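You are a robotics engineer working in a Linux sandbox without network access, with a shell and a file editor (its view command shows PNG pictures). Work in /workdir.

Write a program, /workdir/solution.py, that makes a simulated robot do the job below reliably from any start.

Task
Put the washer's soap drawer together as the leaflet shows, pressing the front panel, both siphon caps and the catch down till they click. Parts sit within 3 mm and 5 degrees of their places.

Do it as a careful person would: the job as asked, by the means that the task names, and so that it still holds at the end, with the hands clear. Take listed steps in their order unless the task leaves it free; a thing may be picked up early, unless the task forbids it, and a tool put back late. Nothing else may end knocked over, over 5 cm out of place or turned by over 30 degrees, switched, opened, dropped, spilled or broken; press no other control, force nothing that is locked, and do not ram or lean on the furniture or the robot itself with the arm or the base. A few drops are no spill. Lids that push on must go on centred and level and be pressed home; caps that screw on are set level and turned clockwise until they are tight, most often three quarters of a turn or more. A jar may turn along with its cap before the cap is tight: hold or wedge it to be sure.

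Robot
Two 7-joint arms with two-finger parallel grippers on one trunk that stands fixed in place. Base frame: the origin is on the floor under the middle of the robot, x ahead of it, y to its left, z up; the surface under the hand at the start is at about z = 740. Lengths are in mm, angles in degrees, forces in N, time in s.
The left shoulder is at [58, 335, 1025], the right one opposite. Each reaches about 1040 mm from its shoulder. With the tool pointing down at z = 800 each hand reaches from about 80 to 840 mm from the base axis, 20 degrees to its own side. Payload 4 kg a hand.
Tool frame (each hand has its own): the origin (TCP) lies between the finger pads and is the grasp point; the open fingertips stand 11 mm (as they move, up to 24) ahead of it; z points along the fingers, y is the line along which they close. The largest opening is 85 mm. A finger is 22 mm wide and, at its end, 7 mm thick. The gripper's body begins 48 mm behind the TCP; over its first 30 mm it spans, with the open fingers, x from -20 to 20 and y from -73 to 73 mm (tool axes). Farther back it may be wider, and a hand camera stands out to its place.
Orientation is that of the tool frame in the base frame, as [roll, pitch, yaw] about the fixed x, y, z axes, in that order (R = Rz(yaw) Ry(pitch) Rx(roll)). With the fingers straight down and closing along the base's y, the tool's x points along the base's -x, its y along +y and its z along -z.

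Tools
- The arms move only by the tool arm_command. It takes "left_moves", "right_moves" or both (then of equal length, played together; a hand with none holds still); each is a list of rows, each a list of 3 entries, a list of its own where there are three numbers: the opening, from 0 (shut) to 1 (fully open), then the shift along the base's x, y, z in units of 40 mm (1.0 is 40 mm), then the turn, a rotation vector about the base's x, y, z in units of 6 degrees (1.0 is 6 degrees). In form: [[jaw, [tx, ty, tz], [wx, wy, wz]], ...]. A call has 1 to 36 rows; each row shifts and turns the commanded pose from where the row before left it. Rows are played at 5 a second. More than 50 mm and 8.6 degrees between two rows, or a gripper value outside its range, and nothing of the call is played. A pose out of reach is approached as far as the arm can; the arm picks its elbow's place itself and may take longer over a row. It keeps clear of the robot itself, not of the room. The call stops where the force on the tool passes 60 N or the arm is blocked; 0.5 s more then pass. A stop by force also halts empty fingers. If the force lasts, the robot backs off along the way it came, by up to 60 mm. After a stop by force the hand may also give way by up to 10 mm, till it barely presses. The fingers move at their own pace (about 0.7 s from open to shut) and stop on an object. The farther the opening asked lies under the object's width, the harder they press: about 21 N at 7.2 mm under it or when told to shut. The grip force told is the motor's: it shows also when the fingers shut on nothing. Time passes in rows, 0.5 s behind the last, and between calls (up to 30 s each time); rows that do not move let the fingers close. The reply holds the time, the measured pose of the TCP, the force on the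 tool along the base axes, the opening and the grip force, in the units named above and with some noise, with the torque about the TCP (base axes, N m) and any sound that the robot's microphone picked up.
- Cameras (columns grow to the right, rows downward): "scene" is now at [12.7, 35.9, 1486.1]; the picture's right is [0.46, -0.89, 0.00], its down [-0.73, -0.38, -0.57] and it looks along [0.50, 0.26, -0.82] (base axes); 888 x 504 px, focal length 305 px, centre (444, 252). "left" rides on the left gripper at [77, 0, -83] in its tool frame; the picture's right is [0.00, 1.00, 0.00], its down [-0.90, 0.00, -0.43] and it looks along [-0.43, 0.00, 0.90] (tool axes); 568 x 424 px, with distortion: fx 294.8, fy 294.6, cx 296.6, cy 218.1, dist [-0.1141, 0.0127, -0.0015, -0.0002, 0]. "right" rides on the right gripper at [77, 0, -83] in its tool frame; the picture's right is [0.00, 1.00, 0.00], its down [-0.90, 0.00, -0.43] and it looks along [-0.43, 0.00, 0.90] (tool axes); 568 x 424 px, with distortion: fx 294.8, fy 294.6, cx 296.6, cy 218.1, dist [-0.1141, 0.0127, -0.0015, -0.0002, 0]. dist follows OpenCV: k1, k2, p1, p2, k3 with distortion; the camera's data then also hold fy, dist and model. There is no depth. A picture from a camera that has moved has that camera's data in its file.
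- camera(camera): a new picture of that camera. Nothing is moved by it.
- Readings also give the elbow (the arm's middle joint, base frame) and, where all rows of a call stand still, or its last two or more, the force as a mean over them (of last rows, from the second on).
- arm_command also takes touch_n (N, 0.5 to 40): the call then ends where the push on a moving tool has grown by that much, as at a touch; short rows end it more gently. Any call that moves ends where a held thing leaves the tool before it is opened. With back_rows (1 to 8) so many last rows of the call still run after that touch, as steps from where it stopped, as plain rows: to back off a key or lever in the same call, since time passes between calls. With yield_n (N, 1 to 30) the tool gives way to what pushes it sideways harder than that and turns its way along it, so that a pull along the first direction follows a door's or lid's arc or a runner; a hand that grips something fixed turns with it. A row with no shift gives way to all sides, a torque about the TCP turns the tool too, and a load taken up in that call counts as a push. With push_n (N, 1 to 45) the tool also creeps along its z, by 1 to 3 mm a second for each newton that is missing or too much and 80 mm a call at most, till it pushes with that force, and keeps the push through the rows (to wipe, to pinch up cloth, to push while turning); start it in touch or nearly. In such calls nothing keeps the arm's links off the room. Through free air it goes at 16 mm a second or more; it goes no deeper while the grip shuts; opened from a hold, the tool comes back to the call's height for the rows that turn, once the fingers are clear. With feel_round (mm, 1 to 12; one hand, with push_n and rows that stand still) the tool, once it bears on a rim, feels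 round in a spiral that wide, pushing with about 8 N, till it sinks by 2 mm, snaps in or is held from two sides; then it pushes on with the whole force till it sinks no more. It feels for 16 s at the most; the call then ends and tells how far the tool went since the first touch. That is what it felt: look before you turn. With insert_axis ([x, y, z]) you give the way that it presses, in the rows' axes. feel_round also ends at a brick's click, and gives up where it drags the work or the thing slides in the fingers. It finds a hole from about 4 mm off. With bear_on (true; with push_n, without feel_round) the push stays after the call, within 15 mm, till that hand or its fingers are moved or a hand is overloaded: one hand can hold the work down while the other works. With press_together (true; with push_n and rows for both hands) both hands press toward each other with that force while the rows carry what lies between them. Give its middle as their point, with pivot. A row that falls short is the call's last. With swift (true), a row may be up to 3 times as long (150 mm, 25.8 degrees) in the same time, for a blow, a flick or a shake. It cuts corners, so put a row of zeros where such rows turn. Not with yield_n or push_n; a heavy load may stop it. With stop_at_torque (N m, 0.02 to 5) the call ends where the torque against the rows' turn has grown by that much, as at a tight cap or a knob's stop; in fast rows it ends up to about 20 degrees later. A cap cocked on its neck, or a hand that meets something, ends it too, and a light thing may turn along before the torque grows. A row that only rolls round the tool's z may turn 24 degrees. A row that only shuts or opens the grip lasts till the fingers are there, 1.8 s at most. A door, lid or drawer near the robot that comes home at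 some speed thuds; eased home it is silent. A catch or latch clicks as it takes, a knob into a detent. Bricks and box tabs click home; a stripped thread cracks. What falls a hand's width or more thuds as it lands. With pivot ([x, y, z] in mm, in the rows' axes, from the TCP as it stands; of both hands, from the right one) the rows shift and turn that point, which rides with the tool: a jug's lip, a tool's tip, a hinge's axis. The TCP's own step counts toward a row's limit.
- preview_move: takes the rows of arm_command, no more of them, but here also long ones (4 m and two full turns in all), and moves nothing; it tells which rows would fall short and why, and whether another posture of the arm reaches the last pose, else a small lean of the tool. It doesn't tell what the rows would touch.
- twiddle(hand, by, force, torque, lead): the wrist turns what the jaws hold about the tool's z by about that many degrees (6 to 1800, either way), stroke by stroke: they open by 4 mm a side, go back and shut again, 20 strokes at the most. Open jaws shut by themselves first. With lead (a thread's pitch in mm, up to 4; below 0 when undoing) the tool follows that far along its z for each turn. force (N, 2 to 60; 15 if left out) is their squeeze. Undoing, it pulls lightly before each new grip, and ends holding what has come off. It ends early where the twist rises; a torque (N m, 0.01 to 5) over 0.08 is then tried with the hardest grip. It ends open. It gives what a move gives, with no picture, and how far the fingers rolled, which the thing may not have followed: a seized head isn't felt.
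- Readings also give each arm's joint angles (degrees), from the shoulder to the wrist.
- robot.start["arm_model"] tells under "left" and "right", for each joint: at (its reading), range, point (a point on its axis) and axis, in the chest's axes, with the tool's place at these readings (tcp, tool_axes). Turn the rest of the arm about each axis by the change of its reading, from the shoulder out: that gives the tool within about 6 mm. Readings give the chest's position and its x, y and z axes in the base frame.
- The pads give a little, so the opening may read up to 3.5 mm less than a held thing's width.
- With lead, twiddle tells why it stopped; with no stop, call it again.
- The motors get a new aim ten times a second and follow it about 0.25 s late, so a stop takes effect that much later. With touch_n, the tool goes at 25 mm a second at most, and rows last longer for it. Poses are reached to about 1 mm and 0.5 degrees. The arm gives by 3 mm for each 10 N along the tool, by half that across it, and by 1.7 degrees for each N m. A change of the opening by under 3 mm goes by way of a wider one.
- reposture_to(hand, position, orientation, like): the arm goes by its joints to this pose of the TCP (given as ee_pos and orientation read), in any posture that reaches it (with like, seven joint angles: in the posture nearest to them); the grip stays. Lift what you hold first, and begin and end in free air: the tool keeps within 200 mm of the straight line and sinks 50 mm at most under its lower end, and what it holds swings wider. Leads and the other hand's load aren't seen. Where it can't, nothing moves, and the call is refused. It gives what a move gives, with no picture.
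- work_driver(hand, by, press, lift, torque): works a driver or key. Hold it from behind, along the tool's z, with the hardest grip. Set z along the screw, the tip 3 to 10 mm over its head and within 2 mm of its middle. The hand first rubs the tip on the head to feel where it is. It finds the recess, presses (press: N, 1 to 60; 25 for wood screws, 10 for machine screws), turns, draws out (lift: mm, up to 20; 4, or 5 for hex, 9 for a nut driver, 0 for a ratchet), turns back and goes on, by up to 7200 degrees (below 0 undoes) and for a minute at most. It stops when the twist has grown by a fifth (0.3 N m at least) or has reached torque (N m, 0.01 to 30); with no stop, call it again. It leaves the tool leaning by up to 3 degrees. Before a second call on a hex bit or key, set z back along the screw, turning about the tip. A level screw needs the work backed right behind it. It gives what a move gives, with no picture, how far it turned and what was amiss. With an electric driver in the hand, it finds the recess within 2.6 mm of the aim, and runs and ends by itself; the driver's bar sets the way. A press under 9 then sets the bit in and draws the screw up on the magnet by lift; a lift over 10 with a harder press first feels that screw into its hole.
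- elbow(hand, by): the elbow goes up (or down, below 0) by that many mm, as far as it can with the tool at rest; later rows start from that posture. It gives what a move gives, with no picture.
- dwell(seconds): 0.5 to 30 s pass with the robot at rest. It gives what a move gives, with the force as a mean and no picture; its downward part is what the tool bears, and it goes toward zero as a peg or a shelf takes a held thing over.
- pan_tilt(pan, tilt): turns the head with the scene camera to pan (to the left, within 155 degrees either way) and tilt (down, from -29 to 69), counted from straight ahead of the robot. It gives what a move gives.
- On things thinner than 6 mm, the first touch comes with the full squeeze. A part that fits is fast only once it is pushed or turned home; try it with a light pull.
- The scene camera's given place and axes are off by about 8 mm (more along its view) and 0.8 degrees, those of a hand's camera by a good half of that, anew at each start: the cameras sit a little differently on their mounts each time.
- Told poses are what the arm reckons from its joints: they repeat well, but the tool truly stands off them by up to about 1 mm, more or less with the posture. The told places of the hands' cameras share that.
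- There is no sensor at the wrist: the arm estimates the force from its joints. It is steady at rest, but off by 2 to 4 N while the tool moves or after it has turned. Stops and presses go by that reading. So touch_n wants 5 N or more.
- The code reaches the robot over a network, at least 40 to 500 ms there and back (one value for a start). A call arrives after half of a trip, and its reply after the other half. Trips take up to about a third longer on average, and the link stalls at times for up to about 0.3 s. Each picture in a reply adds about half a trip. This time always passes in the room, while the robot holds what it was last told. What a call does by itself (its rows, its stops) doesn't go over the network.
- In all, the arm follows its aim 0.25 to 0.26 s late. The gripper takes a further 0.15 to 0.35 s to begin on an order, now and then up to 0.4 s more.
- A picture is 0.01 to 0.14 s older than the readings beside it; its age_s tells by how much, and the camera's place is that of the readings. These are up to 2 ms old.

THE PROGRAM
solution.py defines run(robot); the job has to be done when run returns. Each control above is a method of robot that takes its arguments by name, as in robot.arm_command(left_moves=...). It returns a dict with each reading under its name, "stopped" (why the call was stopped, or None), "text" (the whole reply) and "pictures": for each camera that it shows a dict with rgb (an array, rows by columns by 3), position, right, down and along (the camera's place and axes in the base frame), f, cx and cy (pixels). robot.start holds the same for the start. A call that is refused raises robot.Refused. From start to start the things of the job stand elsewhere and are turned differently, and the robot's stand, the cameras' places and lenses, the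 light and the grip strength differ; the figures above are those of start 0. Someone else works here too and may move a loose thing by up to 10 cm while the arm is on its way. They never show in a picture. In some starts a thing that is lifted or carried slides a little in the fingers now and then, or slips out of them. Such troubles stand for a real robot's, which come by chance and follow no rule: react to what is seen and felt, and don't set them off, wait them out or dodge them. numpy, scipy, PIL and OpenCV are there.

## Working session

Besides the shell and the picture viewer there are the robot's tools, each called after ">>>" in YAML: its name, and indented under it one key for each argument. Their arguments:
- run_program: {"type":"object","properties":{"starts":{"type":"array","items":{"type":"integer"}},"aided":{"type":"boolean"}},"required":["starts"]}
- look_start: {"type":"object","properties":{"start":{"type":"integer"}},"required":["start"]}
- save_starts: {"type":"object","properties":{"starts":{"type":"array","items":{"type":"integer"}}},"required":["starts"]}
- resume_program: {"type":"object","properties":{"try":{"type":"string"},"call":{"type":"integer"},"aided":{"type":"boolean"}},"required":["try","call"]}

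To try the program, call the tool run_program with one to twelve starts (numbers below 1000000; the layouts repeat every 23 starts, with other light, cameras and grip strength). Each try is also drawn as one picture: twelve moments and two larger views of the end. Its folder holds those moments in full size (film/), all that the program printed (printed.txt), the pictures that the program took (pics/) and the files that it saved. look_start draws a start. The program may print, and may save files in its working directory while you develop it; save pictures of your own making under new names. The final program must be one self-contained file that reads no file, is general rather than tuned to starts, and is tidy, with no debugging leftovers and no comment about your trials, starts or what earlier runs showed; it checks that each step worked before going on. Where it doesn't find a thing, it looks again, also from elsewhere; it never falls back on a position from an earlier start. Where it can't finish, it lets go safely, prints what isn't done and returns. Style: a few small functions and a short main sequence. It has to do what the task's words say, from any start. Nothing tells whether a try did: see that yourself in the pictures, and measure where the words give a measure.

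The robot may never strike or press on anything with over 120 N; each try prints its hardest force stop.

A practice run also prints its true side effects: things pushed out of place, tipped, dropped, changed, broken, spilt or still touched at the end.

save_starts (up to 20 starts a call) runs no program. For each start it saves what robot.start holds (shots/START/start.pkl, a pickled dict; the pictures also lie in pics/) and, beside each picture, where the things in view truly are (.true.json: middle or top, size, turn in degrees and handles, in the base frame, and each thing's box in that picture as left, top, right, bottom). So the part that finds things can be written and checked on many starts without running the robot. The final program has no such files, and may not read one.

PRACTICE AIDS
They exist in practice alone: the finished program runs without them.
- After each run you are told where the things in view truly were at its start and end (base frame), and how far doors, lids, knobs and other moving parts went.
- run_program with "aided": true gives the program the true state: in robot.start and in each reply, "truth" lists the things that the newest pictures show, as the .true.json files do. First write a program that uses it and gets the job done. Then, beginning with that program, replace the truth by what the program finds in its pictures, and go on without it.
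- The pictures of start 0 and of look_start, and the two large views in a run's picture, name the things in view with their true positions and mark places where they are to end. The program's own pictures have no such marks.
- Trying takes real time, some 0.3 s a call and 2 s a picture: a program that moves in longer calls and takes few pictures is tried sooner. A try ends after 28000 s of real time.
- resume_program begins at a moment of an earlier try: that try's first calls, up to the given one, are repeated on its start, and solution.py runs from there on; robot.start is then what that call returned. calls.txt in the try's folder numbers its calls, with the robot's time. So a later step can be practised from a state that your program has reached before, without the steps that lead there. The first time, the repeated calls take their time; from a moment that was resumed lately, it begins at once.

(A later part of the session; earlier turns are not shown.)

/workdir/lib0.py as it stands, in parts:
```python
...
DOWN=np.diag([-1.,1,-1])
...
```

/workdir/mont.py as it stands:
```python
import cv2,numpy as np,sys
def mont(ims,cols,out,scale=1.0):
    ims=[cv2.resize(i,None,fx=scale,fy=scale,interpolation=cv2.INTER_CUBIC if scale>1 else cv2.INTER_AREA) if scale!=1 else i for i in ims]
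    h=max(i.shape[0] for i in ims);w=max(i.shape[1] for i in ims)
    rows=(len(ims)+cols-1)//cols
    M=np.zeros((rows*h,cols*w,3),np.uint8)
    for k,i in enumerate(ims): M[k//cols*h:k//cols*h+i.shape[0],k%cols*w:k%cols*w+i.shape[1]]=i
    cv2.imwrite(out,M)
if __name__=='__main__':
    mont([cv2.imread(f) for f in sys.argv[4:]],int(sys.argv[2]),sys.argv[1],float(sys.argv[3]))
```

View /workdir/v/a.png

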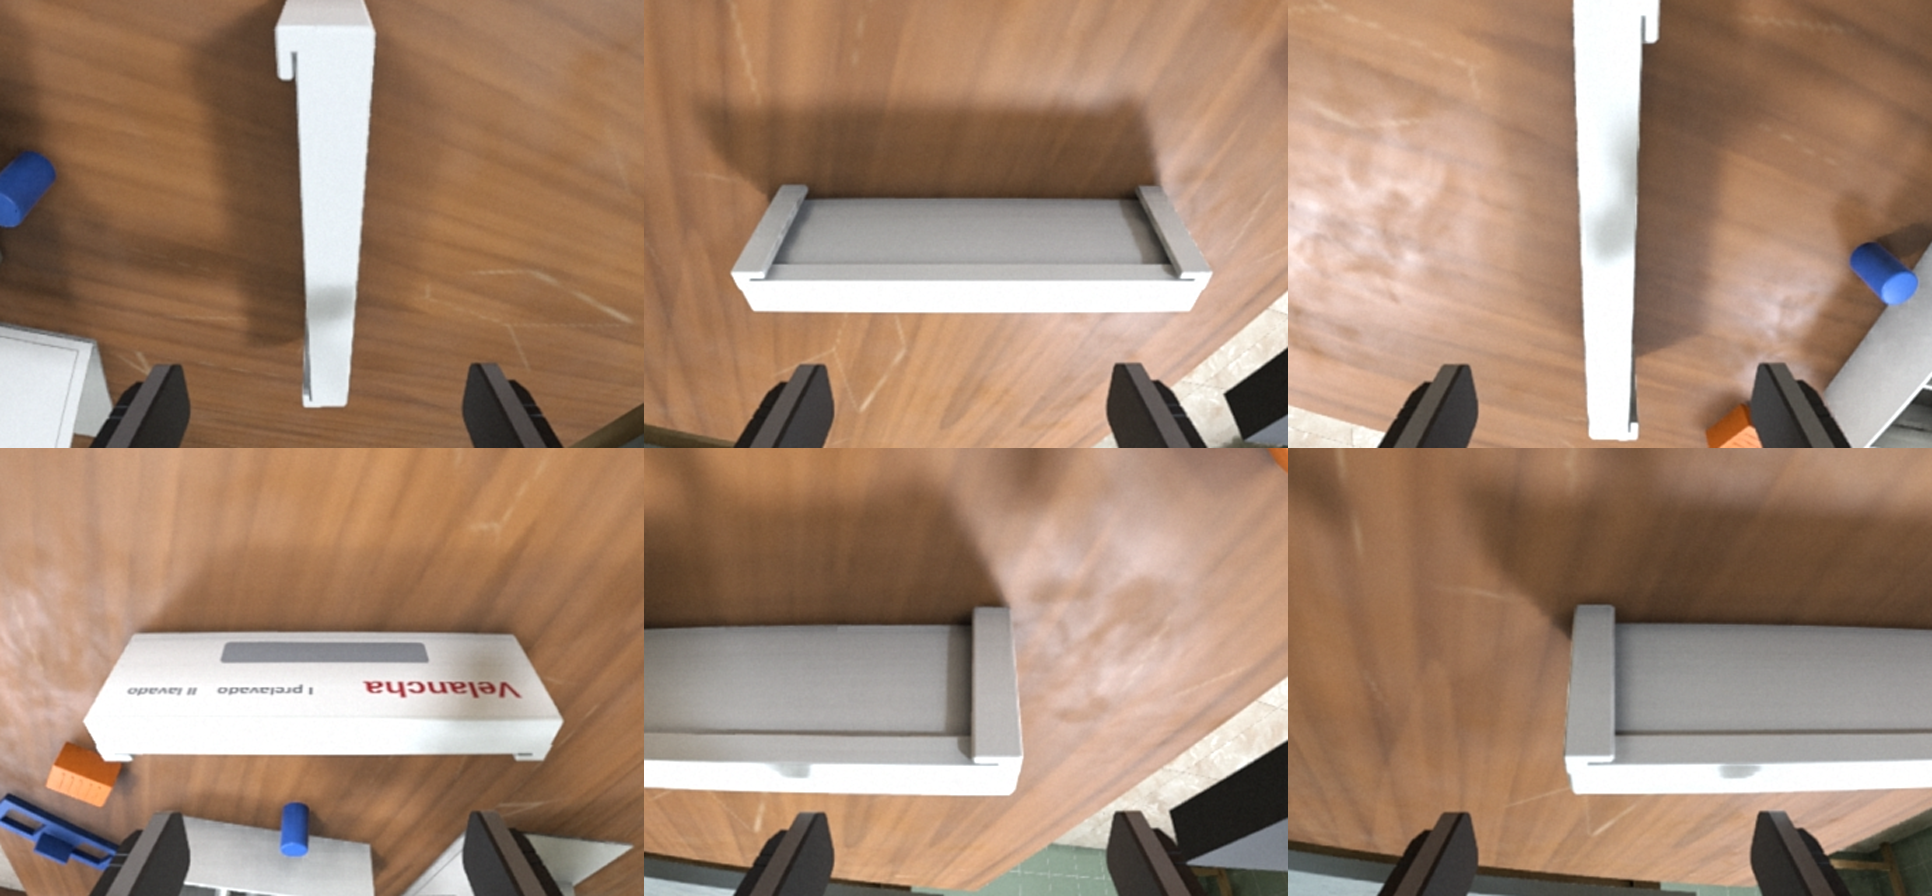

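View /workdir/v/b.png

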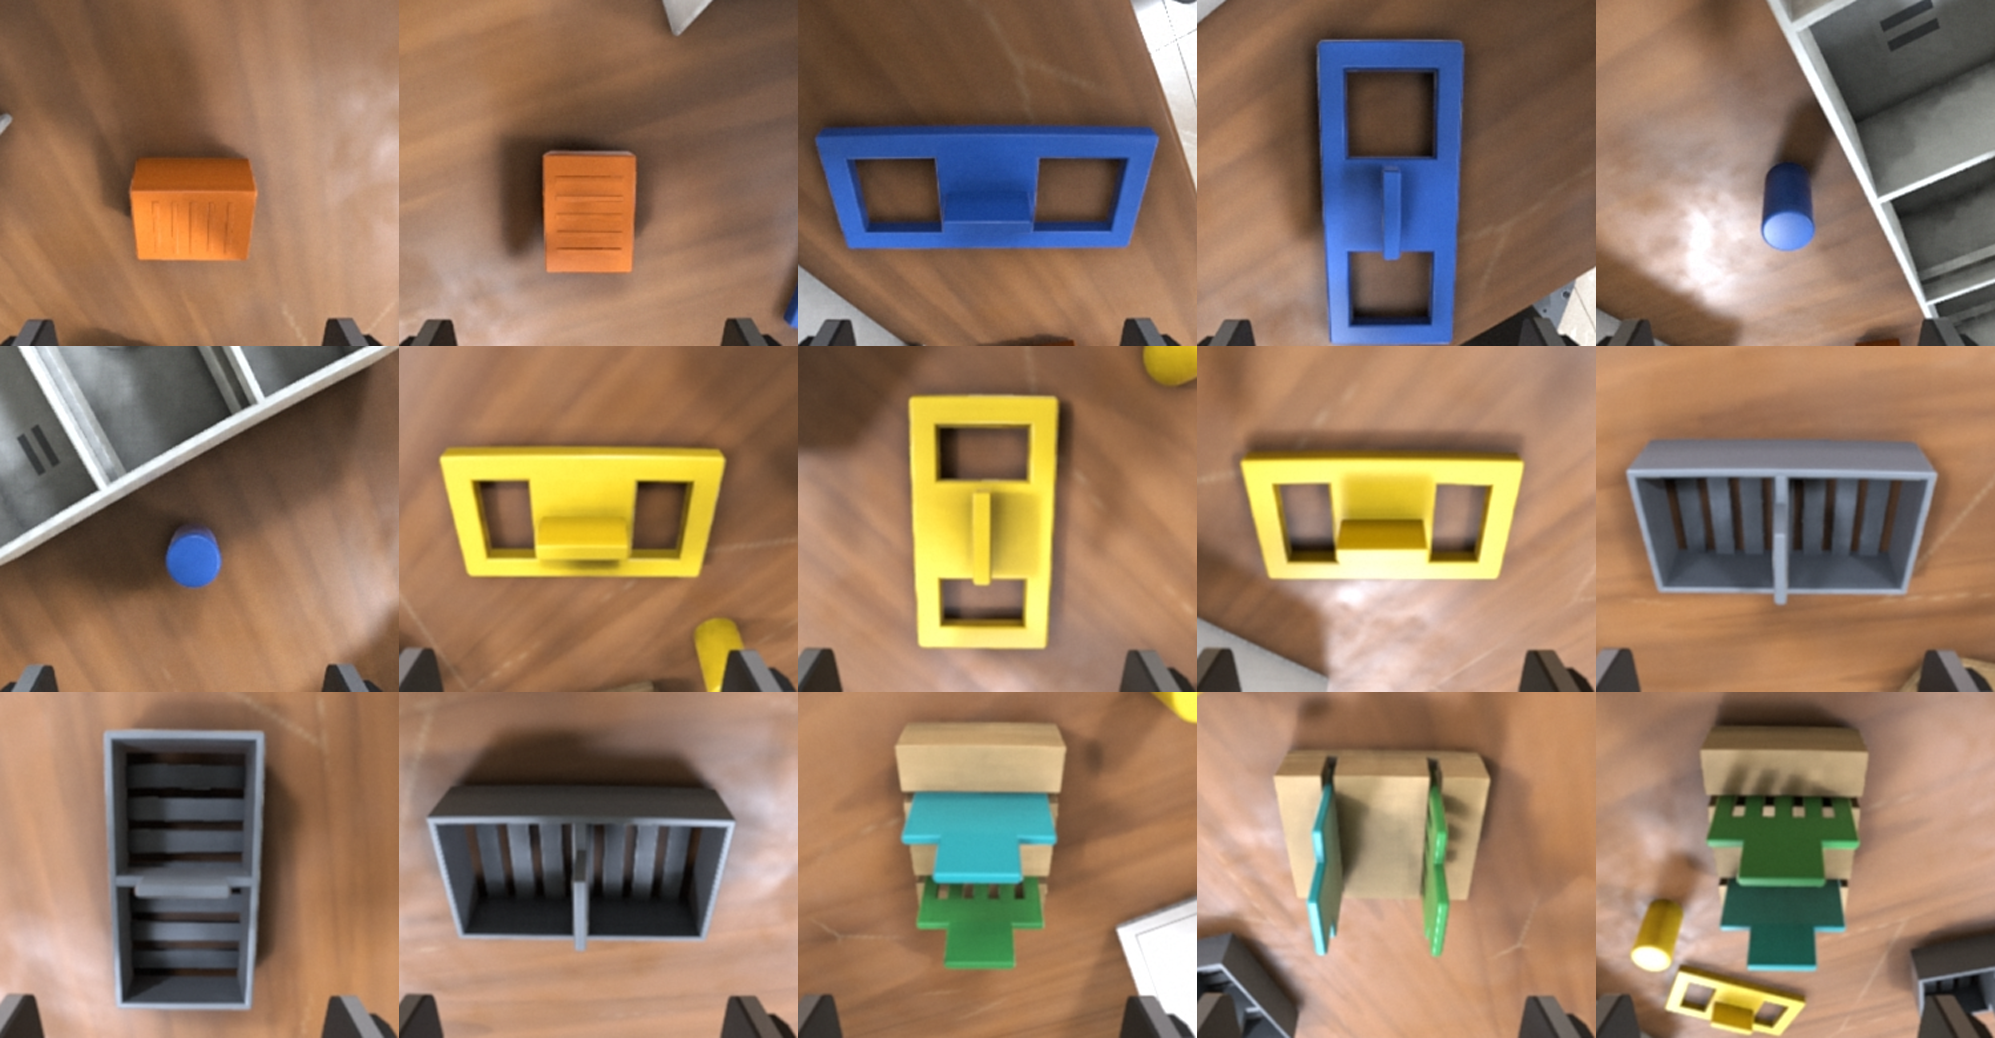

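```bash
cd /workdir
cat > meas.py <<'E'
"""offline parametric measuring"""
import numpy as np, cv2, pickle
from scipy.spatial.transform import Rotation as Rot
from scipy.ndimage import map_coordinates
def Rz(d): return Rot.from_euler('z',d,degrees=True).as_matrix()
def rv(w): return Rot.from_rotvec(w).as_matrix()
def mx(b): return [-b[1],-b[0]]+list(b[2:])
def my(b): return list(b[:2])+[-b[3],-b[2]]+list(b[4:])
class P(dict):
    __getattr__=dict.__getitem__
def body(p):
    B=[[-p.fl,p.fl,-100,p.yf,0,62],[-p.xo,p.xo,p.yb,100,0,62],[-p.xo,p.xo,-100,100,0,p.floor]]
    for b in ([p.xi,p.xo,-100,100,0,62],[p.x1,p.x2,-100,100,0,62]): B+=[b,mx(b)]
    B+=[[-p.x2,p.x2,p.m0,p.m1,0,62],[p.x1,p.xo,p.r0,p.r1,0,62]]
    B+=[[-p.bx,p.bx,p.by0,p.by1,0,p.bz],[-p.px,p.px,p.py0,p.py1,0,p.pz]]
    for y in (p.s1,p.s2):
        for a,b in ((y-p.so,y-p.si),(y+p.si,y+p.so)):
            B+=[[-p.xo,-p.xi+p.rib,a,b,0,p.ribz],[-p.x2-p.rib,-p.x1,a,b,0,p.ribz]]
    for x0,x1,y0,y1,z,z0,w in ((-p.x1,p.x1,-100,p.m1,p.lz1,p.lb1,p.lw),(p.x2,p.xi,p.r0,100,p.lz2,p.lb2,p.lw),(p.x2,p.xi,-100,p.r1,p.lz3,p.lb3,p.lw3)):
        B+=[[x0-1,x0+w,y0+1,y1-1,z0,z],[x1-w,x1+1,y0+1,y1-1,z0,z]]
    C=[[p.c1x,p.c1y,p.cr,3,p.cz],[p.c2x,p.c2y,p.cr,3,p.cz],[p.c1x,p.c1y,-p.ci,3,p.cz],[p.c2x,p.c2y,-p.ci,3,p.cz]]
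    return B,C
BODY=P(fl=92,yf=-97,yb=97,xo=84,xi=81,x1=26,x2=29,floor=3,m0=21,m1=24,r0=0,r1=3,bx=12,by0=43.5,by1=77.5,bz=58,px=15,py0=40.5,py1=80.5,pz=42,
       s1=-35,s2=65,so=5.5,si=2.5,rib=4,ribz=50,lz1=54,lz2=54,lz3=32,lb1=50,lb2=50,lb3=28,lw=3,lw3=3,c1x=0,c1y=-38,c2x=55,c2y=50,cr=6,ci=4,cz=34)
def panel(p):
    b1=[p.xs,100,-13,13,0,66]; b2=[p.xl,100,p.yl,13,0,66]
    return [[-100,100,-13,p.ys,0,66],[-100,100,-13,p.yt,p.zt,66],b1,mx(b1),b2,mx(b2)],[]
PANEL=P(xs=92.5,xl=85,yl=8,ys=3,yt=7,zt=62)
def grille(p):
    a=[p.wx,p.X,-p.Y,p.Y,0,p.t]; b=[-p.X,p.X,p.w1,p.Y,0,p.t]
    return [a,mx(a),b,my(b),[-p.X,p.X,-p.w0,p.w0,0,p.t],[-p.tx,p.tx,-p.ty,p.ty,0,p.H]],[]
BG=P(X=25.5,Y=58.5,t=8,wx=16,w0=18,w1=49,tx=2.5,ty=15,H=26)
YG=P(X=25.5,Y=46.5,t=8,wx=16,w0=18,w1=37,tx=2.5,ty=15,H=26)
def sieve(p):
    a=[p.xi,p.X,-p.Y,p.Y,0,p.h]; b=[-p.X,p.X,p.yi,p.Y,0,p.h]
    return [a,mx(a),b,my(b),[-p.X,p.X,-p.cy,p.cy,0,p.h2],[-p.tx,p.tx,-p.ty,p.ty,0,p.H],[-p.X,p.X,-p.Y,p.Y,0,3]],[]
SV=P(X=25.5,Y=48,xi=23,yi=45.5,h=28,h2=28,cy=2,tx=15,ty=2,H=44)
def plate(p): return [[-p.X,p.X,-p.T,p.T,0,p.h],[-p.tx,p.tx,-p.T,p.T,0,p.H]],[]
PL=P(X=25.5,T=2,h=52,tx=13,H=70)
def catch(p): return [[-p.X,p.X,-p.Y,p.Y,0,p.H]],[]
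CA=P(X=15,Y=20,H=22)
def holder(p): return [[-40,40,-30,30,0,6],[-40,-p.o,-30,30,0,26],[-p.i,p.i,-30,30,0,26],[p.o,40,-30,30,0,26]],[]
HO=P(i=17.5,o=22.5)
def cap(p): return [],[[0,0,p.r,0,p.H]]
CP=P(r=10.5,H=36)
def inside(B,X): 
    if not len(B): return np.zeros(len(X),bool)
    return ((X[:,None]>B[None,:,0::2])&(X[:,None]<B[None,:,1::2])).all(2).any(1)
def spec(B,step=3.0):
    S=[]
    for i,b in enumerate(B):
        for ax in range(3):
            u,v=[k for k in range(3) if k!=ax]; n=max(1,int((b[2*ax+1]-b[2*ax])/step))
            for su in (0,1):
                for sv in (0,1):
                    for t in (np.arange(n)+.5)/n:
                        f=[0,0,0]; f[ax]=t; f[u]=su; f[v]=sv; S.append([i,ax]+f)
    return np.array(S).reshape(-1,5)
def pts(B,S):
    if not len(S): return np.zeros((0,3))
    b=B[S[:,0].astype(int)]; return b[:,0::2]+(b[:,1::2]-b[:,0::2])*S[:,2:]
def crease(B,S):
    if not len(S): return S
    X=pts(B,S); ax=S[:,1].astype(int); E=np.eye(3); U=E[(ax+1)%3]; V=E[(ax+2)%3]
    c=sum(inside(B,X+.2*(a*U+b*V)+0.01*E[ax]).astype(int) for a in (-1,1) for b in (-1,1))
    k=(c==1)|(c==3); S=S[k]; X=X[k]
    _,i=np.unique(np.round(np.c_[X/2.0,S[:,1]*5]),axis=0,return_index=True)
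    return S[np.sort(i)]
ANG=np.linspace(0,2*np.pi,16,endpoint=False)
def cpts(C,cam):
    X=[];T=[]
    for x,y,r,z0,z1 in C:
        c,s=np.cos(ANG),np.sin(ANG)
        X.append(np.c_[x+abs(r)*c,y+abs(r)*s,0*c+z1]); T.append(np.c_[-s,c,0*c])
        if r>0:
            d=cam[:2]-[x,y]; a=np.arctan2(d[1],d[0]); h=np.arccos(min(1,r/np.hypot(*d)))
            for sg in (-1,1):
                z=np.linspace(z0+2,z1-2,8); X.append(np.c_[0*z+x+r*np.cos(a+sg*h),0*z+y+r*np.sin(a+sg*h),z]); T.append(np.tile([0,0,1.],(8,1)))
            aa=a+np.linspace(-h,h,9)[1:-1]; X.append(np.c_[x+r*np.cos(aa),y+r*np.sin(aa),0*aa+z0]); T.append(np.c_[-np.sin(aa),np.cos(aa),0*aa])
    return (np.vstack(X),np.vstack(T)) if X else (np.zeros((0,3)),np.zeros((0,3)))
def hidden(B,X,cam):
    if not len(B): return np.zeros(len(X),bool)
    d=cam-X; d=np.where(abs(d)<1e-6,1e-6,d)[:,None]
    a=(B[None,:,0::2]+.15-X[:,None])/d; b=(B[None,:,1::2]-.15-X[:,None])/d
    t0=np.minimum(a,b).max(2); t1=np.maximum(a,b).min(2)
    return ((t1>t0)&(t1>0)&(t0<1)).any(1)
def proj(Xc,k):
    x=Xc[:,0]/Xc[:,2]; y=Xc[:,1]/Xc[:,2]; r=x*x+y*y; k1,k2,p1,p2=k[4:8]
    s=1+k1*r+k2*r*r
    return np.c_[k[0]*(x*s+2*p1*x*y+p2*(r+2*x*x))+k[2],k[1]*(y*s+p1*(r+2*y*y)+2*p2*x*y)+k[3]]
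def intr(pic): return np.array([pic['f'],pic['fy'],pic['cx'],pic['cy'],*pic['dist'][:4]])
FING=np.zeros((424,568),np.uint8)
cv2.fillPoly(FING,[np.array([[0,360],[110,335],[150,275],[203,275],[203,340],[170,400],[170,424],[0,424]]),np.array([[568,360],[480,335],[440,275],[385,275],[385,340],[420,400],[420,424],[568,424]])],1)
def search(img,uv,n,rng,lin=False):
    s=np.arange(-rng-1,rng+1.01,.5); t=np.c_[-n[:,1],n[:,0]]; pr=0
    for o in (-1,0,1):
        q=(uv+o*t)[:,None]+s[None,:,None]*n[:,None]
        pr=pr+np.stack([map_coordinates(img[...,c],[q[...,1],q[...,0]],order=1,mode='nearest') for c in range(3)],-1)/3
    g=np.linalg.norm(pr[:,2:]-pr[:,:-2],axis=2); s=s[1:-1]
    pk=(g[:,1:-1]>=g[:,:-2])&(g[:,1:-1]>g[:,2:])
    sc=np.where(pk,np.sqrt(g[:,1:-1])*np.exp(-.5*(s[1:-1]/(.6*rng))**2),0); i=sc.argmax(1)+1; r=np.arange(len(uv))
    a,b,c=g[r,i-1],g[r,i],g[r,i+1]
    return s[i]+.25*(a-c)/np.minimum(a-2*b+c,-1e-6),np.where(sc.max(1)>0,b,0)
class Prob:
    def __init__(s,log,objs):
        s.log=log; s.objs=objs; s.x={}; s.sig={}
        for h in ('left','right'):
            s.add(('cam',h),np.zeros(6),[.007]*3+[4]*3); s.add(('k',h),np.zeros(5),[1e-3]*4+[1e-6])
        for i in range(len(log)): s.add(('v',i),np.zeros(6),[.001]*3+[.5]*3)
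        for n,(f,p,pose,views) in objs.items():
            s.add(('o',n),np.array([0,0,0,0,0,0.]),[1e-5,1e-5,.02,1,1,.02] if f is not plate else [.03,.03,.03,1,1,.02]); s.add(('p',n),np.zeros(len(p)),[4.]*len(p))
    def add(s,k,v,sg): s.x[k]=v.astype(float); s.sig[k]=np.array(sg,float)
    def cam(s,i):
        l=s.log[i]; p=l['pic']; R=np.array([p['right'],p['down'],p['along']]).T; u,_,v=np.linalg.svd(R); R=u@v
        c=s.x['cam',l['hand']]; e=s.x['v',i]; k=intr(p); d=s.x['k',l['hand']]; k[:5]+=d
        return rv(e[:3])@R@rv(c[:3]),np.array(p['position'])+R@c[3:]+e[3:],k
    def geo(s,n):
        f,p,pose,_=s.objs[n]; q=P({k:v+d for (k,v),d in zip(p.items(),s.x['p',n])}); B,C=f(q)
        o=s.x['o',n]; return np.array(B,float).reshape(-1,6),C,rv(o[:3])@Rz(pose[3]),np.array(pose[:3])+o[3:],q
    def uv(s,i,n,S,tang=False):
        R,c,k=s.cam(i); B,C,Ro,to,_=s.geo(n); cl=(c-to)@Ro
        X,T=cpts(C,cl); X=np.vstack([pts(B,S),X]); T=np.vstack([np.eye(3)[S[:,1].astype(int)],T])
        Xc=(X@Ro.T+to-c)@R; u=proj(Xc,k)
        if not tang: return u
        t=proj(Xc+.5*T@Ro.T@R,k)-u; ln=np.linalg.norm(t,axis=1); t/=ln[:,None]+1e-9
        ok=~hidden(B,X,cl)&(u>4).all(1)&(u<[563,419]).all(1)&(ln>.2)&(Xc[:,2]>20)&((Xc[:,:2]**2).sum(1)<2*Xc[:,2]**2)
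        for m in s.objs:
            if m!=n:
                B2,_,R2,t2,_=s.geo(m); ok&=~hidden(B2,(X@Ro.T+to-t2)@R2,(c-t2)@R2)
        ui=np.clip(u,0,[567,423]).astype(int); ok&=FING[ui[:,1],ui[:,0]]==0
        return u,np.c_[-t[:,1],t[:,0]],ok
    def step(s,rng,free=True):
        keys=list(s.x); off=dict(zip(keys,np.cumsum([0]+[len(s.x[k]) for k in keys]))); N=sum(len(v) for v in s.x.values())
        H=np.zeros((N,N)); g=np.zeros(N); s.dbg={}; allr=[]
        for n,(f,p,pose,views) in s.objs.items():
            B=s.geo(n)[0]; S=crease(B,spec(B))
            for i in views:
                u,nn,ok=s.uv(i,n,S,True)
                if ok.sum()<5: continue
                l=s.log[i]
                if 'img' not in l: l['img']=l['pic']['rgb'].astype(np.float32)
                d,m=search(l['img'],u[ok],nn[ok],rng); s.dbg[i,n]=(u[ok],nn[ok],d,m)
                w=np.clip((m-3)/12,0,1)/(1+(d/(.25*rng))**2)**2/1.0**2; allr.append(d[m>8])
                J=[];idx=[]
                for k in [('cam',l['hand']),('k',l['hand']),('v',i),('o',n)]+([('p',n)] if free else []):
                    for j in range(len(s.x[k])):
                        e=1e-4; s.x[k][j]+=e; J.append(((s.uv(i,n,S)-u)*nn).sum(1)[ok]/e); s.x[k][j]-=e; idx.append(off[k]+j)
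                J=np.array(J).T; H[np.ix_(idx,idx)]+=J.T@(J*w[:,None]); g[idx]+=J.T@(w*d)
        x=np.concatenate([s.x[k] for k in keys]); pr=1/np.concatenate([s.sig[k] for k in keys])**2
        dx=np.linalg.solve(H+np.diag(pr),g-pr*x); sd=np.sqrt(np.diag(np.linalg.inv(H+np.diag(pr)))); s.sd={}
        for k in keys: sl=slice(off[k],off[k]+len(s.x[k])); s.x[k]=s.x[k]+dx[sl]; s.sd[k]=sd[sl]
        print('rng',rng,'med',np.median(abs(np.concatenate(allr))).round(3),flush=True)
    def draw(s,i,sc=3):
        im=cv2.resize(s.log[i]['pic']['rgb'][:,:,::-1],None,fx=sc,fy=sc,interpolation=cv2.INTER_CUBIC)
        for n in s.objs:
            B=s.geo(n)[0]; u,nn,ok=s.uv(i,n,crease(B,spec(B,2)),True)
            for q in u[ok]: cv2.circle(im,tuple(np.round(((q+.5)*sc-.5)*16).astype(int)),14,(0,0,255),-1,cv2.LINE_AA,4)
        return im
    def report(s):
        np.set_printoptions(precision=2,suppress=True,linewidth=160)
        for h in ('left','right'): c=s.x['cam',h]; print(h,np.degrees(c[:3]),c[3:],s.x['k',h])
        for n in s.objs:
            o=s.x['o',n]; print(n,np.degrees(o[:3]),o[3:],' '.join(f'{k}={v:.2f}'+(f'(±{e:.1f})' if e>.15 else '') for (k,v),e in zip(s.geo(n)[4].items(),s.sd['p',n])))
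E
cat > m1.py <<'E'
from meas import *
L=pickle.load(open('runs/006_start14/log.pkl','rb'))
objs={'body':(body,BODY,[587,-27,740,-178],range(16)),'panel':(panel,PANEL,[570,258,740,-161],[1,3,16,17,18,19,20,21]),
'bg':(grille,BG,[406,-1,740,58],[2,4,6,24,25]),'yg':(grille,YG,[551,-227,740,-49],[0,4,6,28,29,30,36]),'sv':(sieve,SV,[517,-400,740,170],[31,32,33]),
'gate':(plate,PL,[652,-317,746,-116],[34,35,36]),'comb':(plate,PL,[687,-335,746,-116],[34,35,36]),'holder':(holder,HO,[670,-326,740,-26],[34,35,36]),
'catch':(catch,CA,[442,115,740,-107],[0,1,5,22,23]),'bc':(cap,CP,[597,108,740,0],[5,7,16,18,26,27]),'yc':(cap,CP,[643,-236,740,0],[0,4,36,28])}
pb=Prob(L,objs)
for r in (10,10,8,6,5,4,3): pb.step(r,False)
pb.report()
pickle.dump(pb.x,open('x1.pkl','wb'))
from mont import mont
mont([pb.draw(i,3)[150:1000,350:1350] for i in (0,3,6,7)],2,'v/a.png')
E
time python3 m1.py
```

```text
rng 10 med 2.771
rng 10 med 2.58
rng 8 med 1.877
rng 6 med 1.413
rng 5 med 1.135
rng 4 med 0.944
rng 3 med 0.787
left [-0.37  0.12  0.29] [ 0.28 -1.85 -1.47] [-0.  0. -0.  0.  0.]
right [-0.26 -0.08  0.17] [1.32 0.46 0.  ] [ 0. -0.  0.  0.  0.]
body [ 0.   -0.   -0.18] [-0.31 -0.04 -0.  ] fl=92.00(±4.0) yf=-97.00(±4.0) yb=97.00(±4.0) xo=84.00(±4.0) xi=81.00(±4.0) x1=26.00(±4.0) x2=29.00(±4.0) floor=3.00(±4.0) m0=21.00(±4.0) m1=24.00(±4.0) r0=0.00(±4.0) r1=3.00(±4.0) bx=12.00(±4.0) by0=43.50(±4.0) by1=77.50(±4.0) bz=58.00(±4.0) px=15.00(±4.0) py0=40.50(±4.0) py1=80.50(±4.0) pz=42.00(±4.0) s1=-35.00(±4.0) s2=65.00(±4.0) so=5.50(±4.0) si=2.50(±4.0) rib=4.00(±4.0) ribz=50.00(±4.0) lz1=54.00(±4.0) lz2=54.00(±4.0) lz3=32.00(±4.0) lb1=50.00(±4.0) lb2=50.00(±4.0) lb3=28.00(±4.0) lw=3.00(±4.0) lw3=3.00(±4.0) c1x=0.00(±4.0) c1y=-38.00(±4.0) c2x=55.00(±4.0) c2y=50.00(±4.0) cr=6.00(±4.0) ci=4.00(±4.0) cz=34.00(±4.0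)
panel [ 0.    0.   -0.48] [0.53 0.21 0.  ] xs=92.50(±4.0) xl=85.00(±4.0) yl=8.00(±4.0) ys=3.00(±4.0) yt=7.00(±4.0) zt=62.00(±4.0)
bg [-0.   -0.   -0.19] [ 0.68  0.64 -0.  ] X=25.50(±4.0) Y=58.50(±4.0) t=8.00(±4.0) wx=16.00(±4.0) w0=18.00(±4.0) w1=49.00(±4.0) tx=2.50(±4.0) ty=15.00(±4.0) H=26.00(±4.0)
yg [-0.    0.   -0.48] [-0.85 -1.46  0.01] X=25.50(±4.0) Y=46.50(±4.0) t=8.00(±4.0) wx=16.00(±4.0) w0=18.00(±4.0) w1=37.00(±4.0) tx=2.50(±4.0) ty=15.00(±4.0) H=26.00(±4.0)
sv [ 0.   -0.   -0.65] [-0.05  0.27 -0.  ] X=25.50(±4.0) Y=48.00(±4.0) xi=23.00(±4.0) yi=45.50(±4.0) h=28.00(±4.0) h2=28.00(±4.0) cy=2.00(±4.0) tx=15.00(±4.0) ty=2.00(±4.0) H=44.00(±4.0)
gate [ 1.58  1.25 -1.77] [-0.14  0.72  0.  ] X=25.50(±4.0) T=2.00(±4.0) h=52.00(±4.0) tx=13.00(±4.0) H=70.00(±4.0)
comb [ 0.89  1.09 -1.43] [-0.6  -0.64 -0.  ] X=25.50(±4.0) T=2.00(±4.0) h=52.00(±4.0) tx=13.00(±4.0) H=70.00(±4.0)
holder [ 0.    0.   -1.08] [ 1.3  -0.87 -0.  ] i=17.50(±4.0) o=22.50(±4.0)
catch [ 0.   -0.   -0.03] [-0.69 -0.92  0.  ] X=15.00(±4.0) Y=20.00(±4.0) H=22.00(±4.0)
bc [-0.  0.  0.] [0.93 0.61 0.  ] r=10.50(±4.0) H=36.00(±4.0)
yc [ 0.  0. -0.] [-0.06 -0.79 -0.  ] r=10.50(±4.0) H=36.00(±4.0)
real	0m15.573s
user	0m15.728s
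sys	0m0.544s
```

View /workdir/v/a.png

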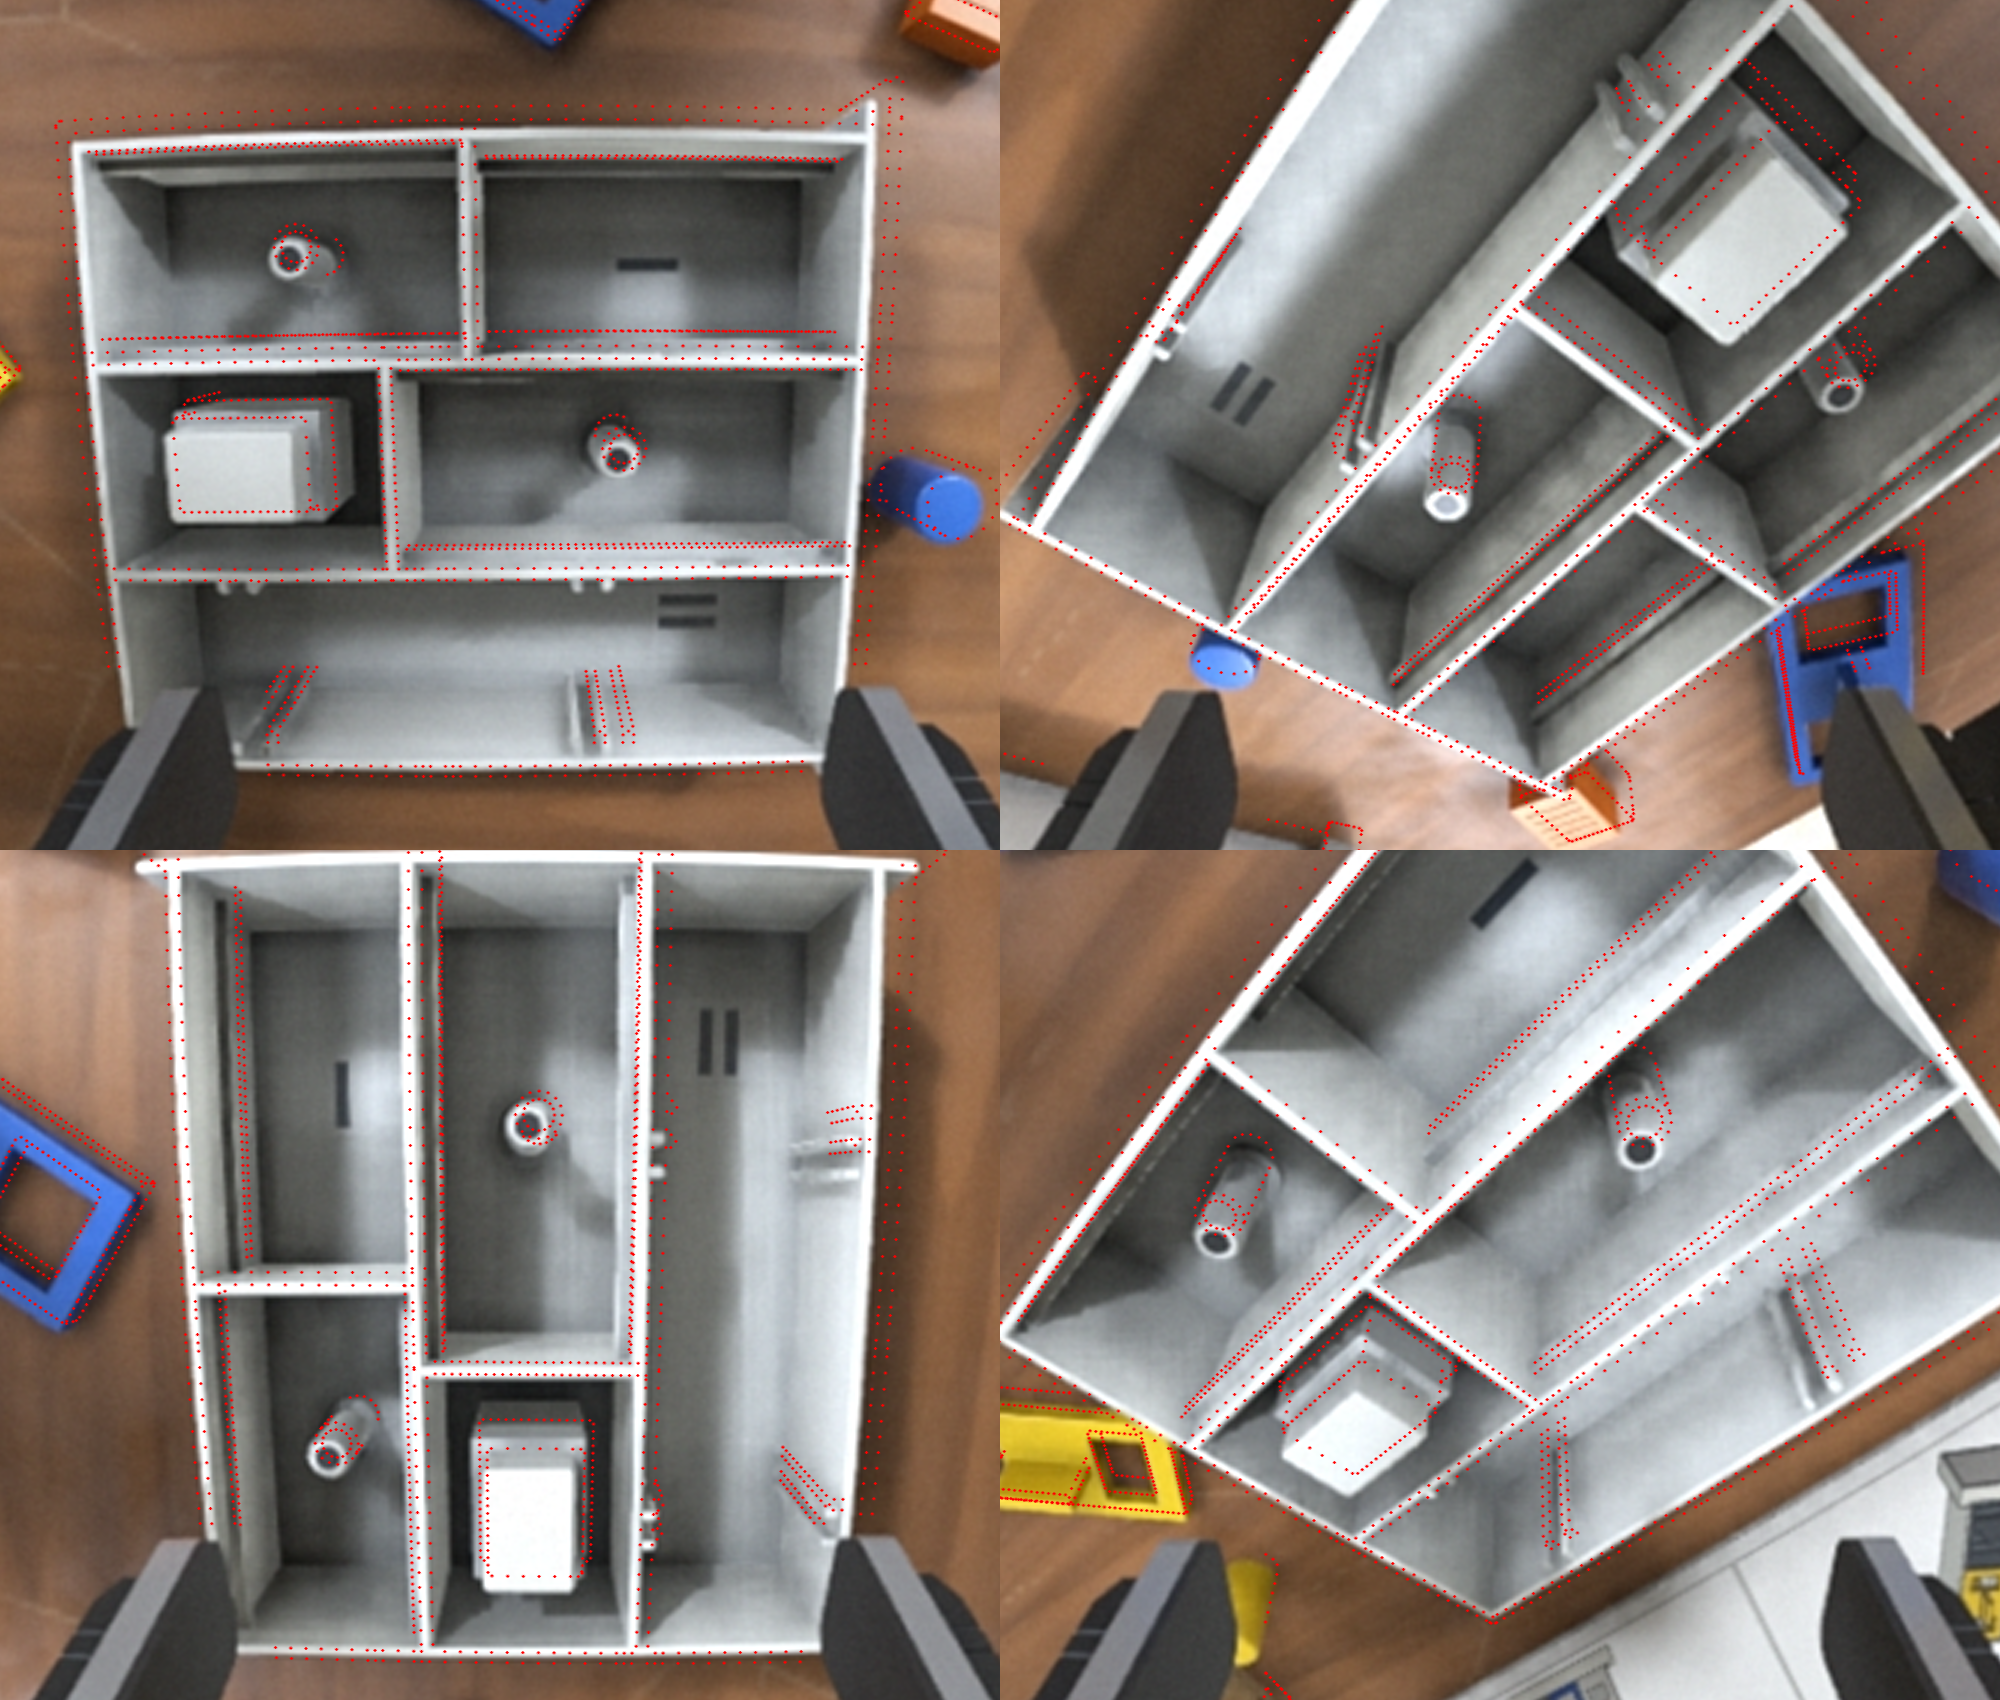

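```bash
cd /workdir; python3 - <<'E'
s=open('meas.py').read()
a=s.index('def body(p):'); b=s.index('def panel')
t=s[a:b].replace('0,62]','0,p.H]').replace('BODY=P(','BODY=P(H=56,').replace('bz=58','bz=62').replace('pz=42','pz=46').replace('ribz=50','ribz=52').replace('lz1=54,lz2=54,lz3=32,lb1=50,lb2=50,lb3=28','lz1=48,lz2=48,lz3=28,lb1=44,lb2=44,lb3=24').replace('cz=34','cz=40').replace('s1=-35,s2=65','s1=-30,s2=67')
s=s[:a]+t+s[b:]
s=s.replace("[.001]*3+[.5]*3","[1e-5]*3+[.005]*3")
open('meas.py','w').write(s)
E
cat > m1.py <<'E'
from meas import *
L=pickle.load(open('runs/006_start14/log.pkl','rb'))
objs={'body':(body,BODY,[587,-27,740,-178],range(16)),'panel':(panel,PANEL,[570,258,740,-161],[1,3,16,17,18,19,20,21]),
'bg':(grille,BG,[406,-1,740,58],[2,4,6,24,25]),'yg':(grille,YG,[551,-227,740,-49],[0,4,6,28,29,30,36]),'sv':(sieve,SV,[517,-400,740,170],[31,32,33]),
'gate':(plate,PL,[652,-317,746,-116],[34,35,36]),'comb':(plate,PL,[687,-335,746,-116],[34,35,36]),'holder':(holder,HO,[670,-326,740,-26],[34,35,36]),
'catch':(catch,CA,[442,115,740,-107],[0,1,5,22,23]),'bc':(cap,CP,[597,108,740,0],[5,7,16,18,26,27]),'yc':(cap,CP,[643,-236,740,0],[0,4,36,28])}
if __name__=='__main__':
    pb=Prob(L,objs)
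    for r in (10,10,8,8,6,6,5,5): pb.step(r,False)
    for r in (6,5,5,4,4): pb.step(r,True)
    for i in range(len(L)): pb.sig['v',i]=np.array([.001]*3+[.5]*3)
    for r in (4,4,3,3,2.5,2.5,2,2): pb.step(r,True)
    pb.report()
    pickle.dump(pb,open('x1.pkl','wb'))
    from mont import mont
    mont([pb.draw(i,3)[150:1000,350:1350] for i in (0,3,6,7)],2,'v/a.png')
E
time python3 m1.py
```

```text
rng 10 med 2.978
rng 10 med 2.916
rng 8 med 2.222
rng 8 med 2.19
rng 6 med 1.658
rng 6 med 1.647
rng 5 med 1.418
rng 5 med 1.424
rng 6 med 1.634
rng 5 med 1.332
rng 5 med 1.269
rng 4 med 1.035
rng 4 med 1.023
rng 4 med 1.015
rng 4 med 0.952
rng 3 med 0.767
rng 3 med 0.75
rng 2.5 med 0.656
rng 2.5 med 0.65
rng 2 med 0.568
rng 2 med 0.564
left [1.01 0.34 0.23] [-0.26  1.75 -0.91] [-0.  0. -0.  0. -0.]
right [ 0.16 -0.17 -0.07] [1.43 0.74 2.73] [-0.  0.  0.  0.  0.]
body [-0.   -0.    0.13] [-0.31  1.   -0.  ] H=56.36(±0.2) fl=90.88(±0.2) yf=-97.46 yb=97.26 xo=83.33 xi=81.76 x1=26.54 x2=29.29 floor=3.00(±4.0) m0=21.47 m1=24.14 r0=0.21 r1=2.80 bx=12.16 by0=43.73 by1=79.33 bz=61.89(±0.3) px=13.96 py0=41.39 py1=81.55(±0.4) pz=45.93(±0.4) s1=-30.06 s2=68.98 so=5.42 si=2.24 rib=2.84 ribz=50.79(±0.4) lz1=46.41(±0.2) lz2=46.00(±0.3) lz3=26.36(±0.3) lb1=41.78(±0.3) lb2=44.81(±0.3) lb3=20.52(±0.3) lw=2.27 lw3=1.99 c1x=-0.48 c1y=-38.17 c2x=55.80 c2y=50.59 cr=5.78 ci=3.58 cz=39.70(±0.3)
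panel [-0.    0.   -0.33] [ 0.71  0.14 -0.  ] xs=93.29(±0.4) xl=85.35 yl=8.78(±0.2) ys=4.62(±0.4) yt=7.74 zt=62.15(±0.3)
bg [-0.   -0.    0.16] [ 0.95  1.51 -0.  ] X=25.26 Y=58.25 t=6.01(±0.2) wx=16.95 w0=18.06 w1=49.04 tx=2.35 ty=15.84(±0.2) H=24.43(±0.4)
yg [ 0.    0.   -0.19] [-0.26 -0.38  0.  ] X=24.97 Y=45.75(±0.2) t=6.59(±0.2) wx=16.29 w0=17.07(±0.2) w1=37.14(±0.2) tx=2.28(±0.2) ty=14.87(±0.3) H=24.81(±0.3)
sv [ 0.   0.  -0.4] [-0.16 -0.19 -0.  ] X=25.44(±0.2) Y=47.24(±0.3) xi=21.31(±0.2) yi=44.84(±0.3) h=27.76(±0.7) h2=26.63(±2.8) cy=1.97(±0.2) tx=14.32(±0.3) ty=2.12 H=45.28(±1.1)
gate [ 0.53  0.26 -1.89] [-0.44 -1.07 -0.  ] X=26.15(±0.2) T=1.66 h=49.42(±0.5) tx=13.28(±0.2) H=69.14(±0.4)
comb [ 0.34  0.15 -1.87] [-0.33 -1.05 -0.  ] X=25.43(±0.2) T=1.57 h=49.55(±0.5) tx=12.80(±0.2) H=68.93(±0.4)
holder [-0.   -0.   -1.01] [ 0.8  -0.18  0.  ] i=17.42(±0.2) o=22.48(±0.2)
catch [ 0.   -0.   -0.41] [-0.55 -0.85  0.  ] X=14.24 Y=19.18(±0.2) H=23.89(±0.4)
bc [-0.  0. -0.] [0.71 1.34 0.  ] r=10.01(±0.2) H=36.58(±0.5)
yc [-0. -0. -0.] [-1.84 -0.45 -0.  ] r=10.70(±0.2) H=33.81(±0.5)
real	0m40.406s
user	0m58.156s
sys	0m1.146s
```

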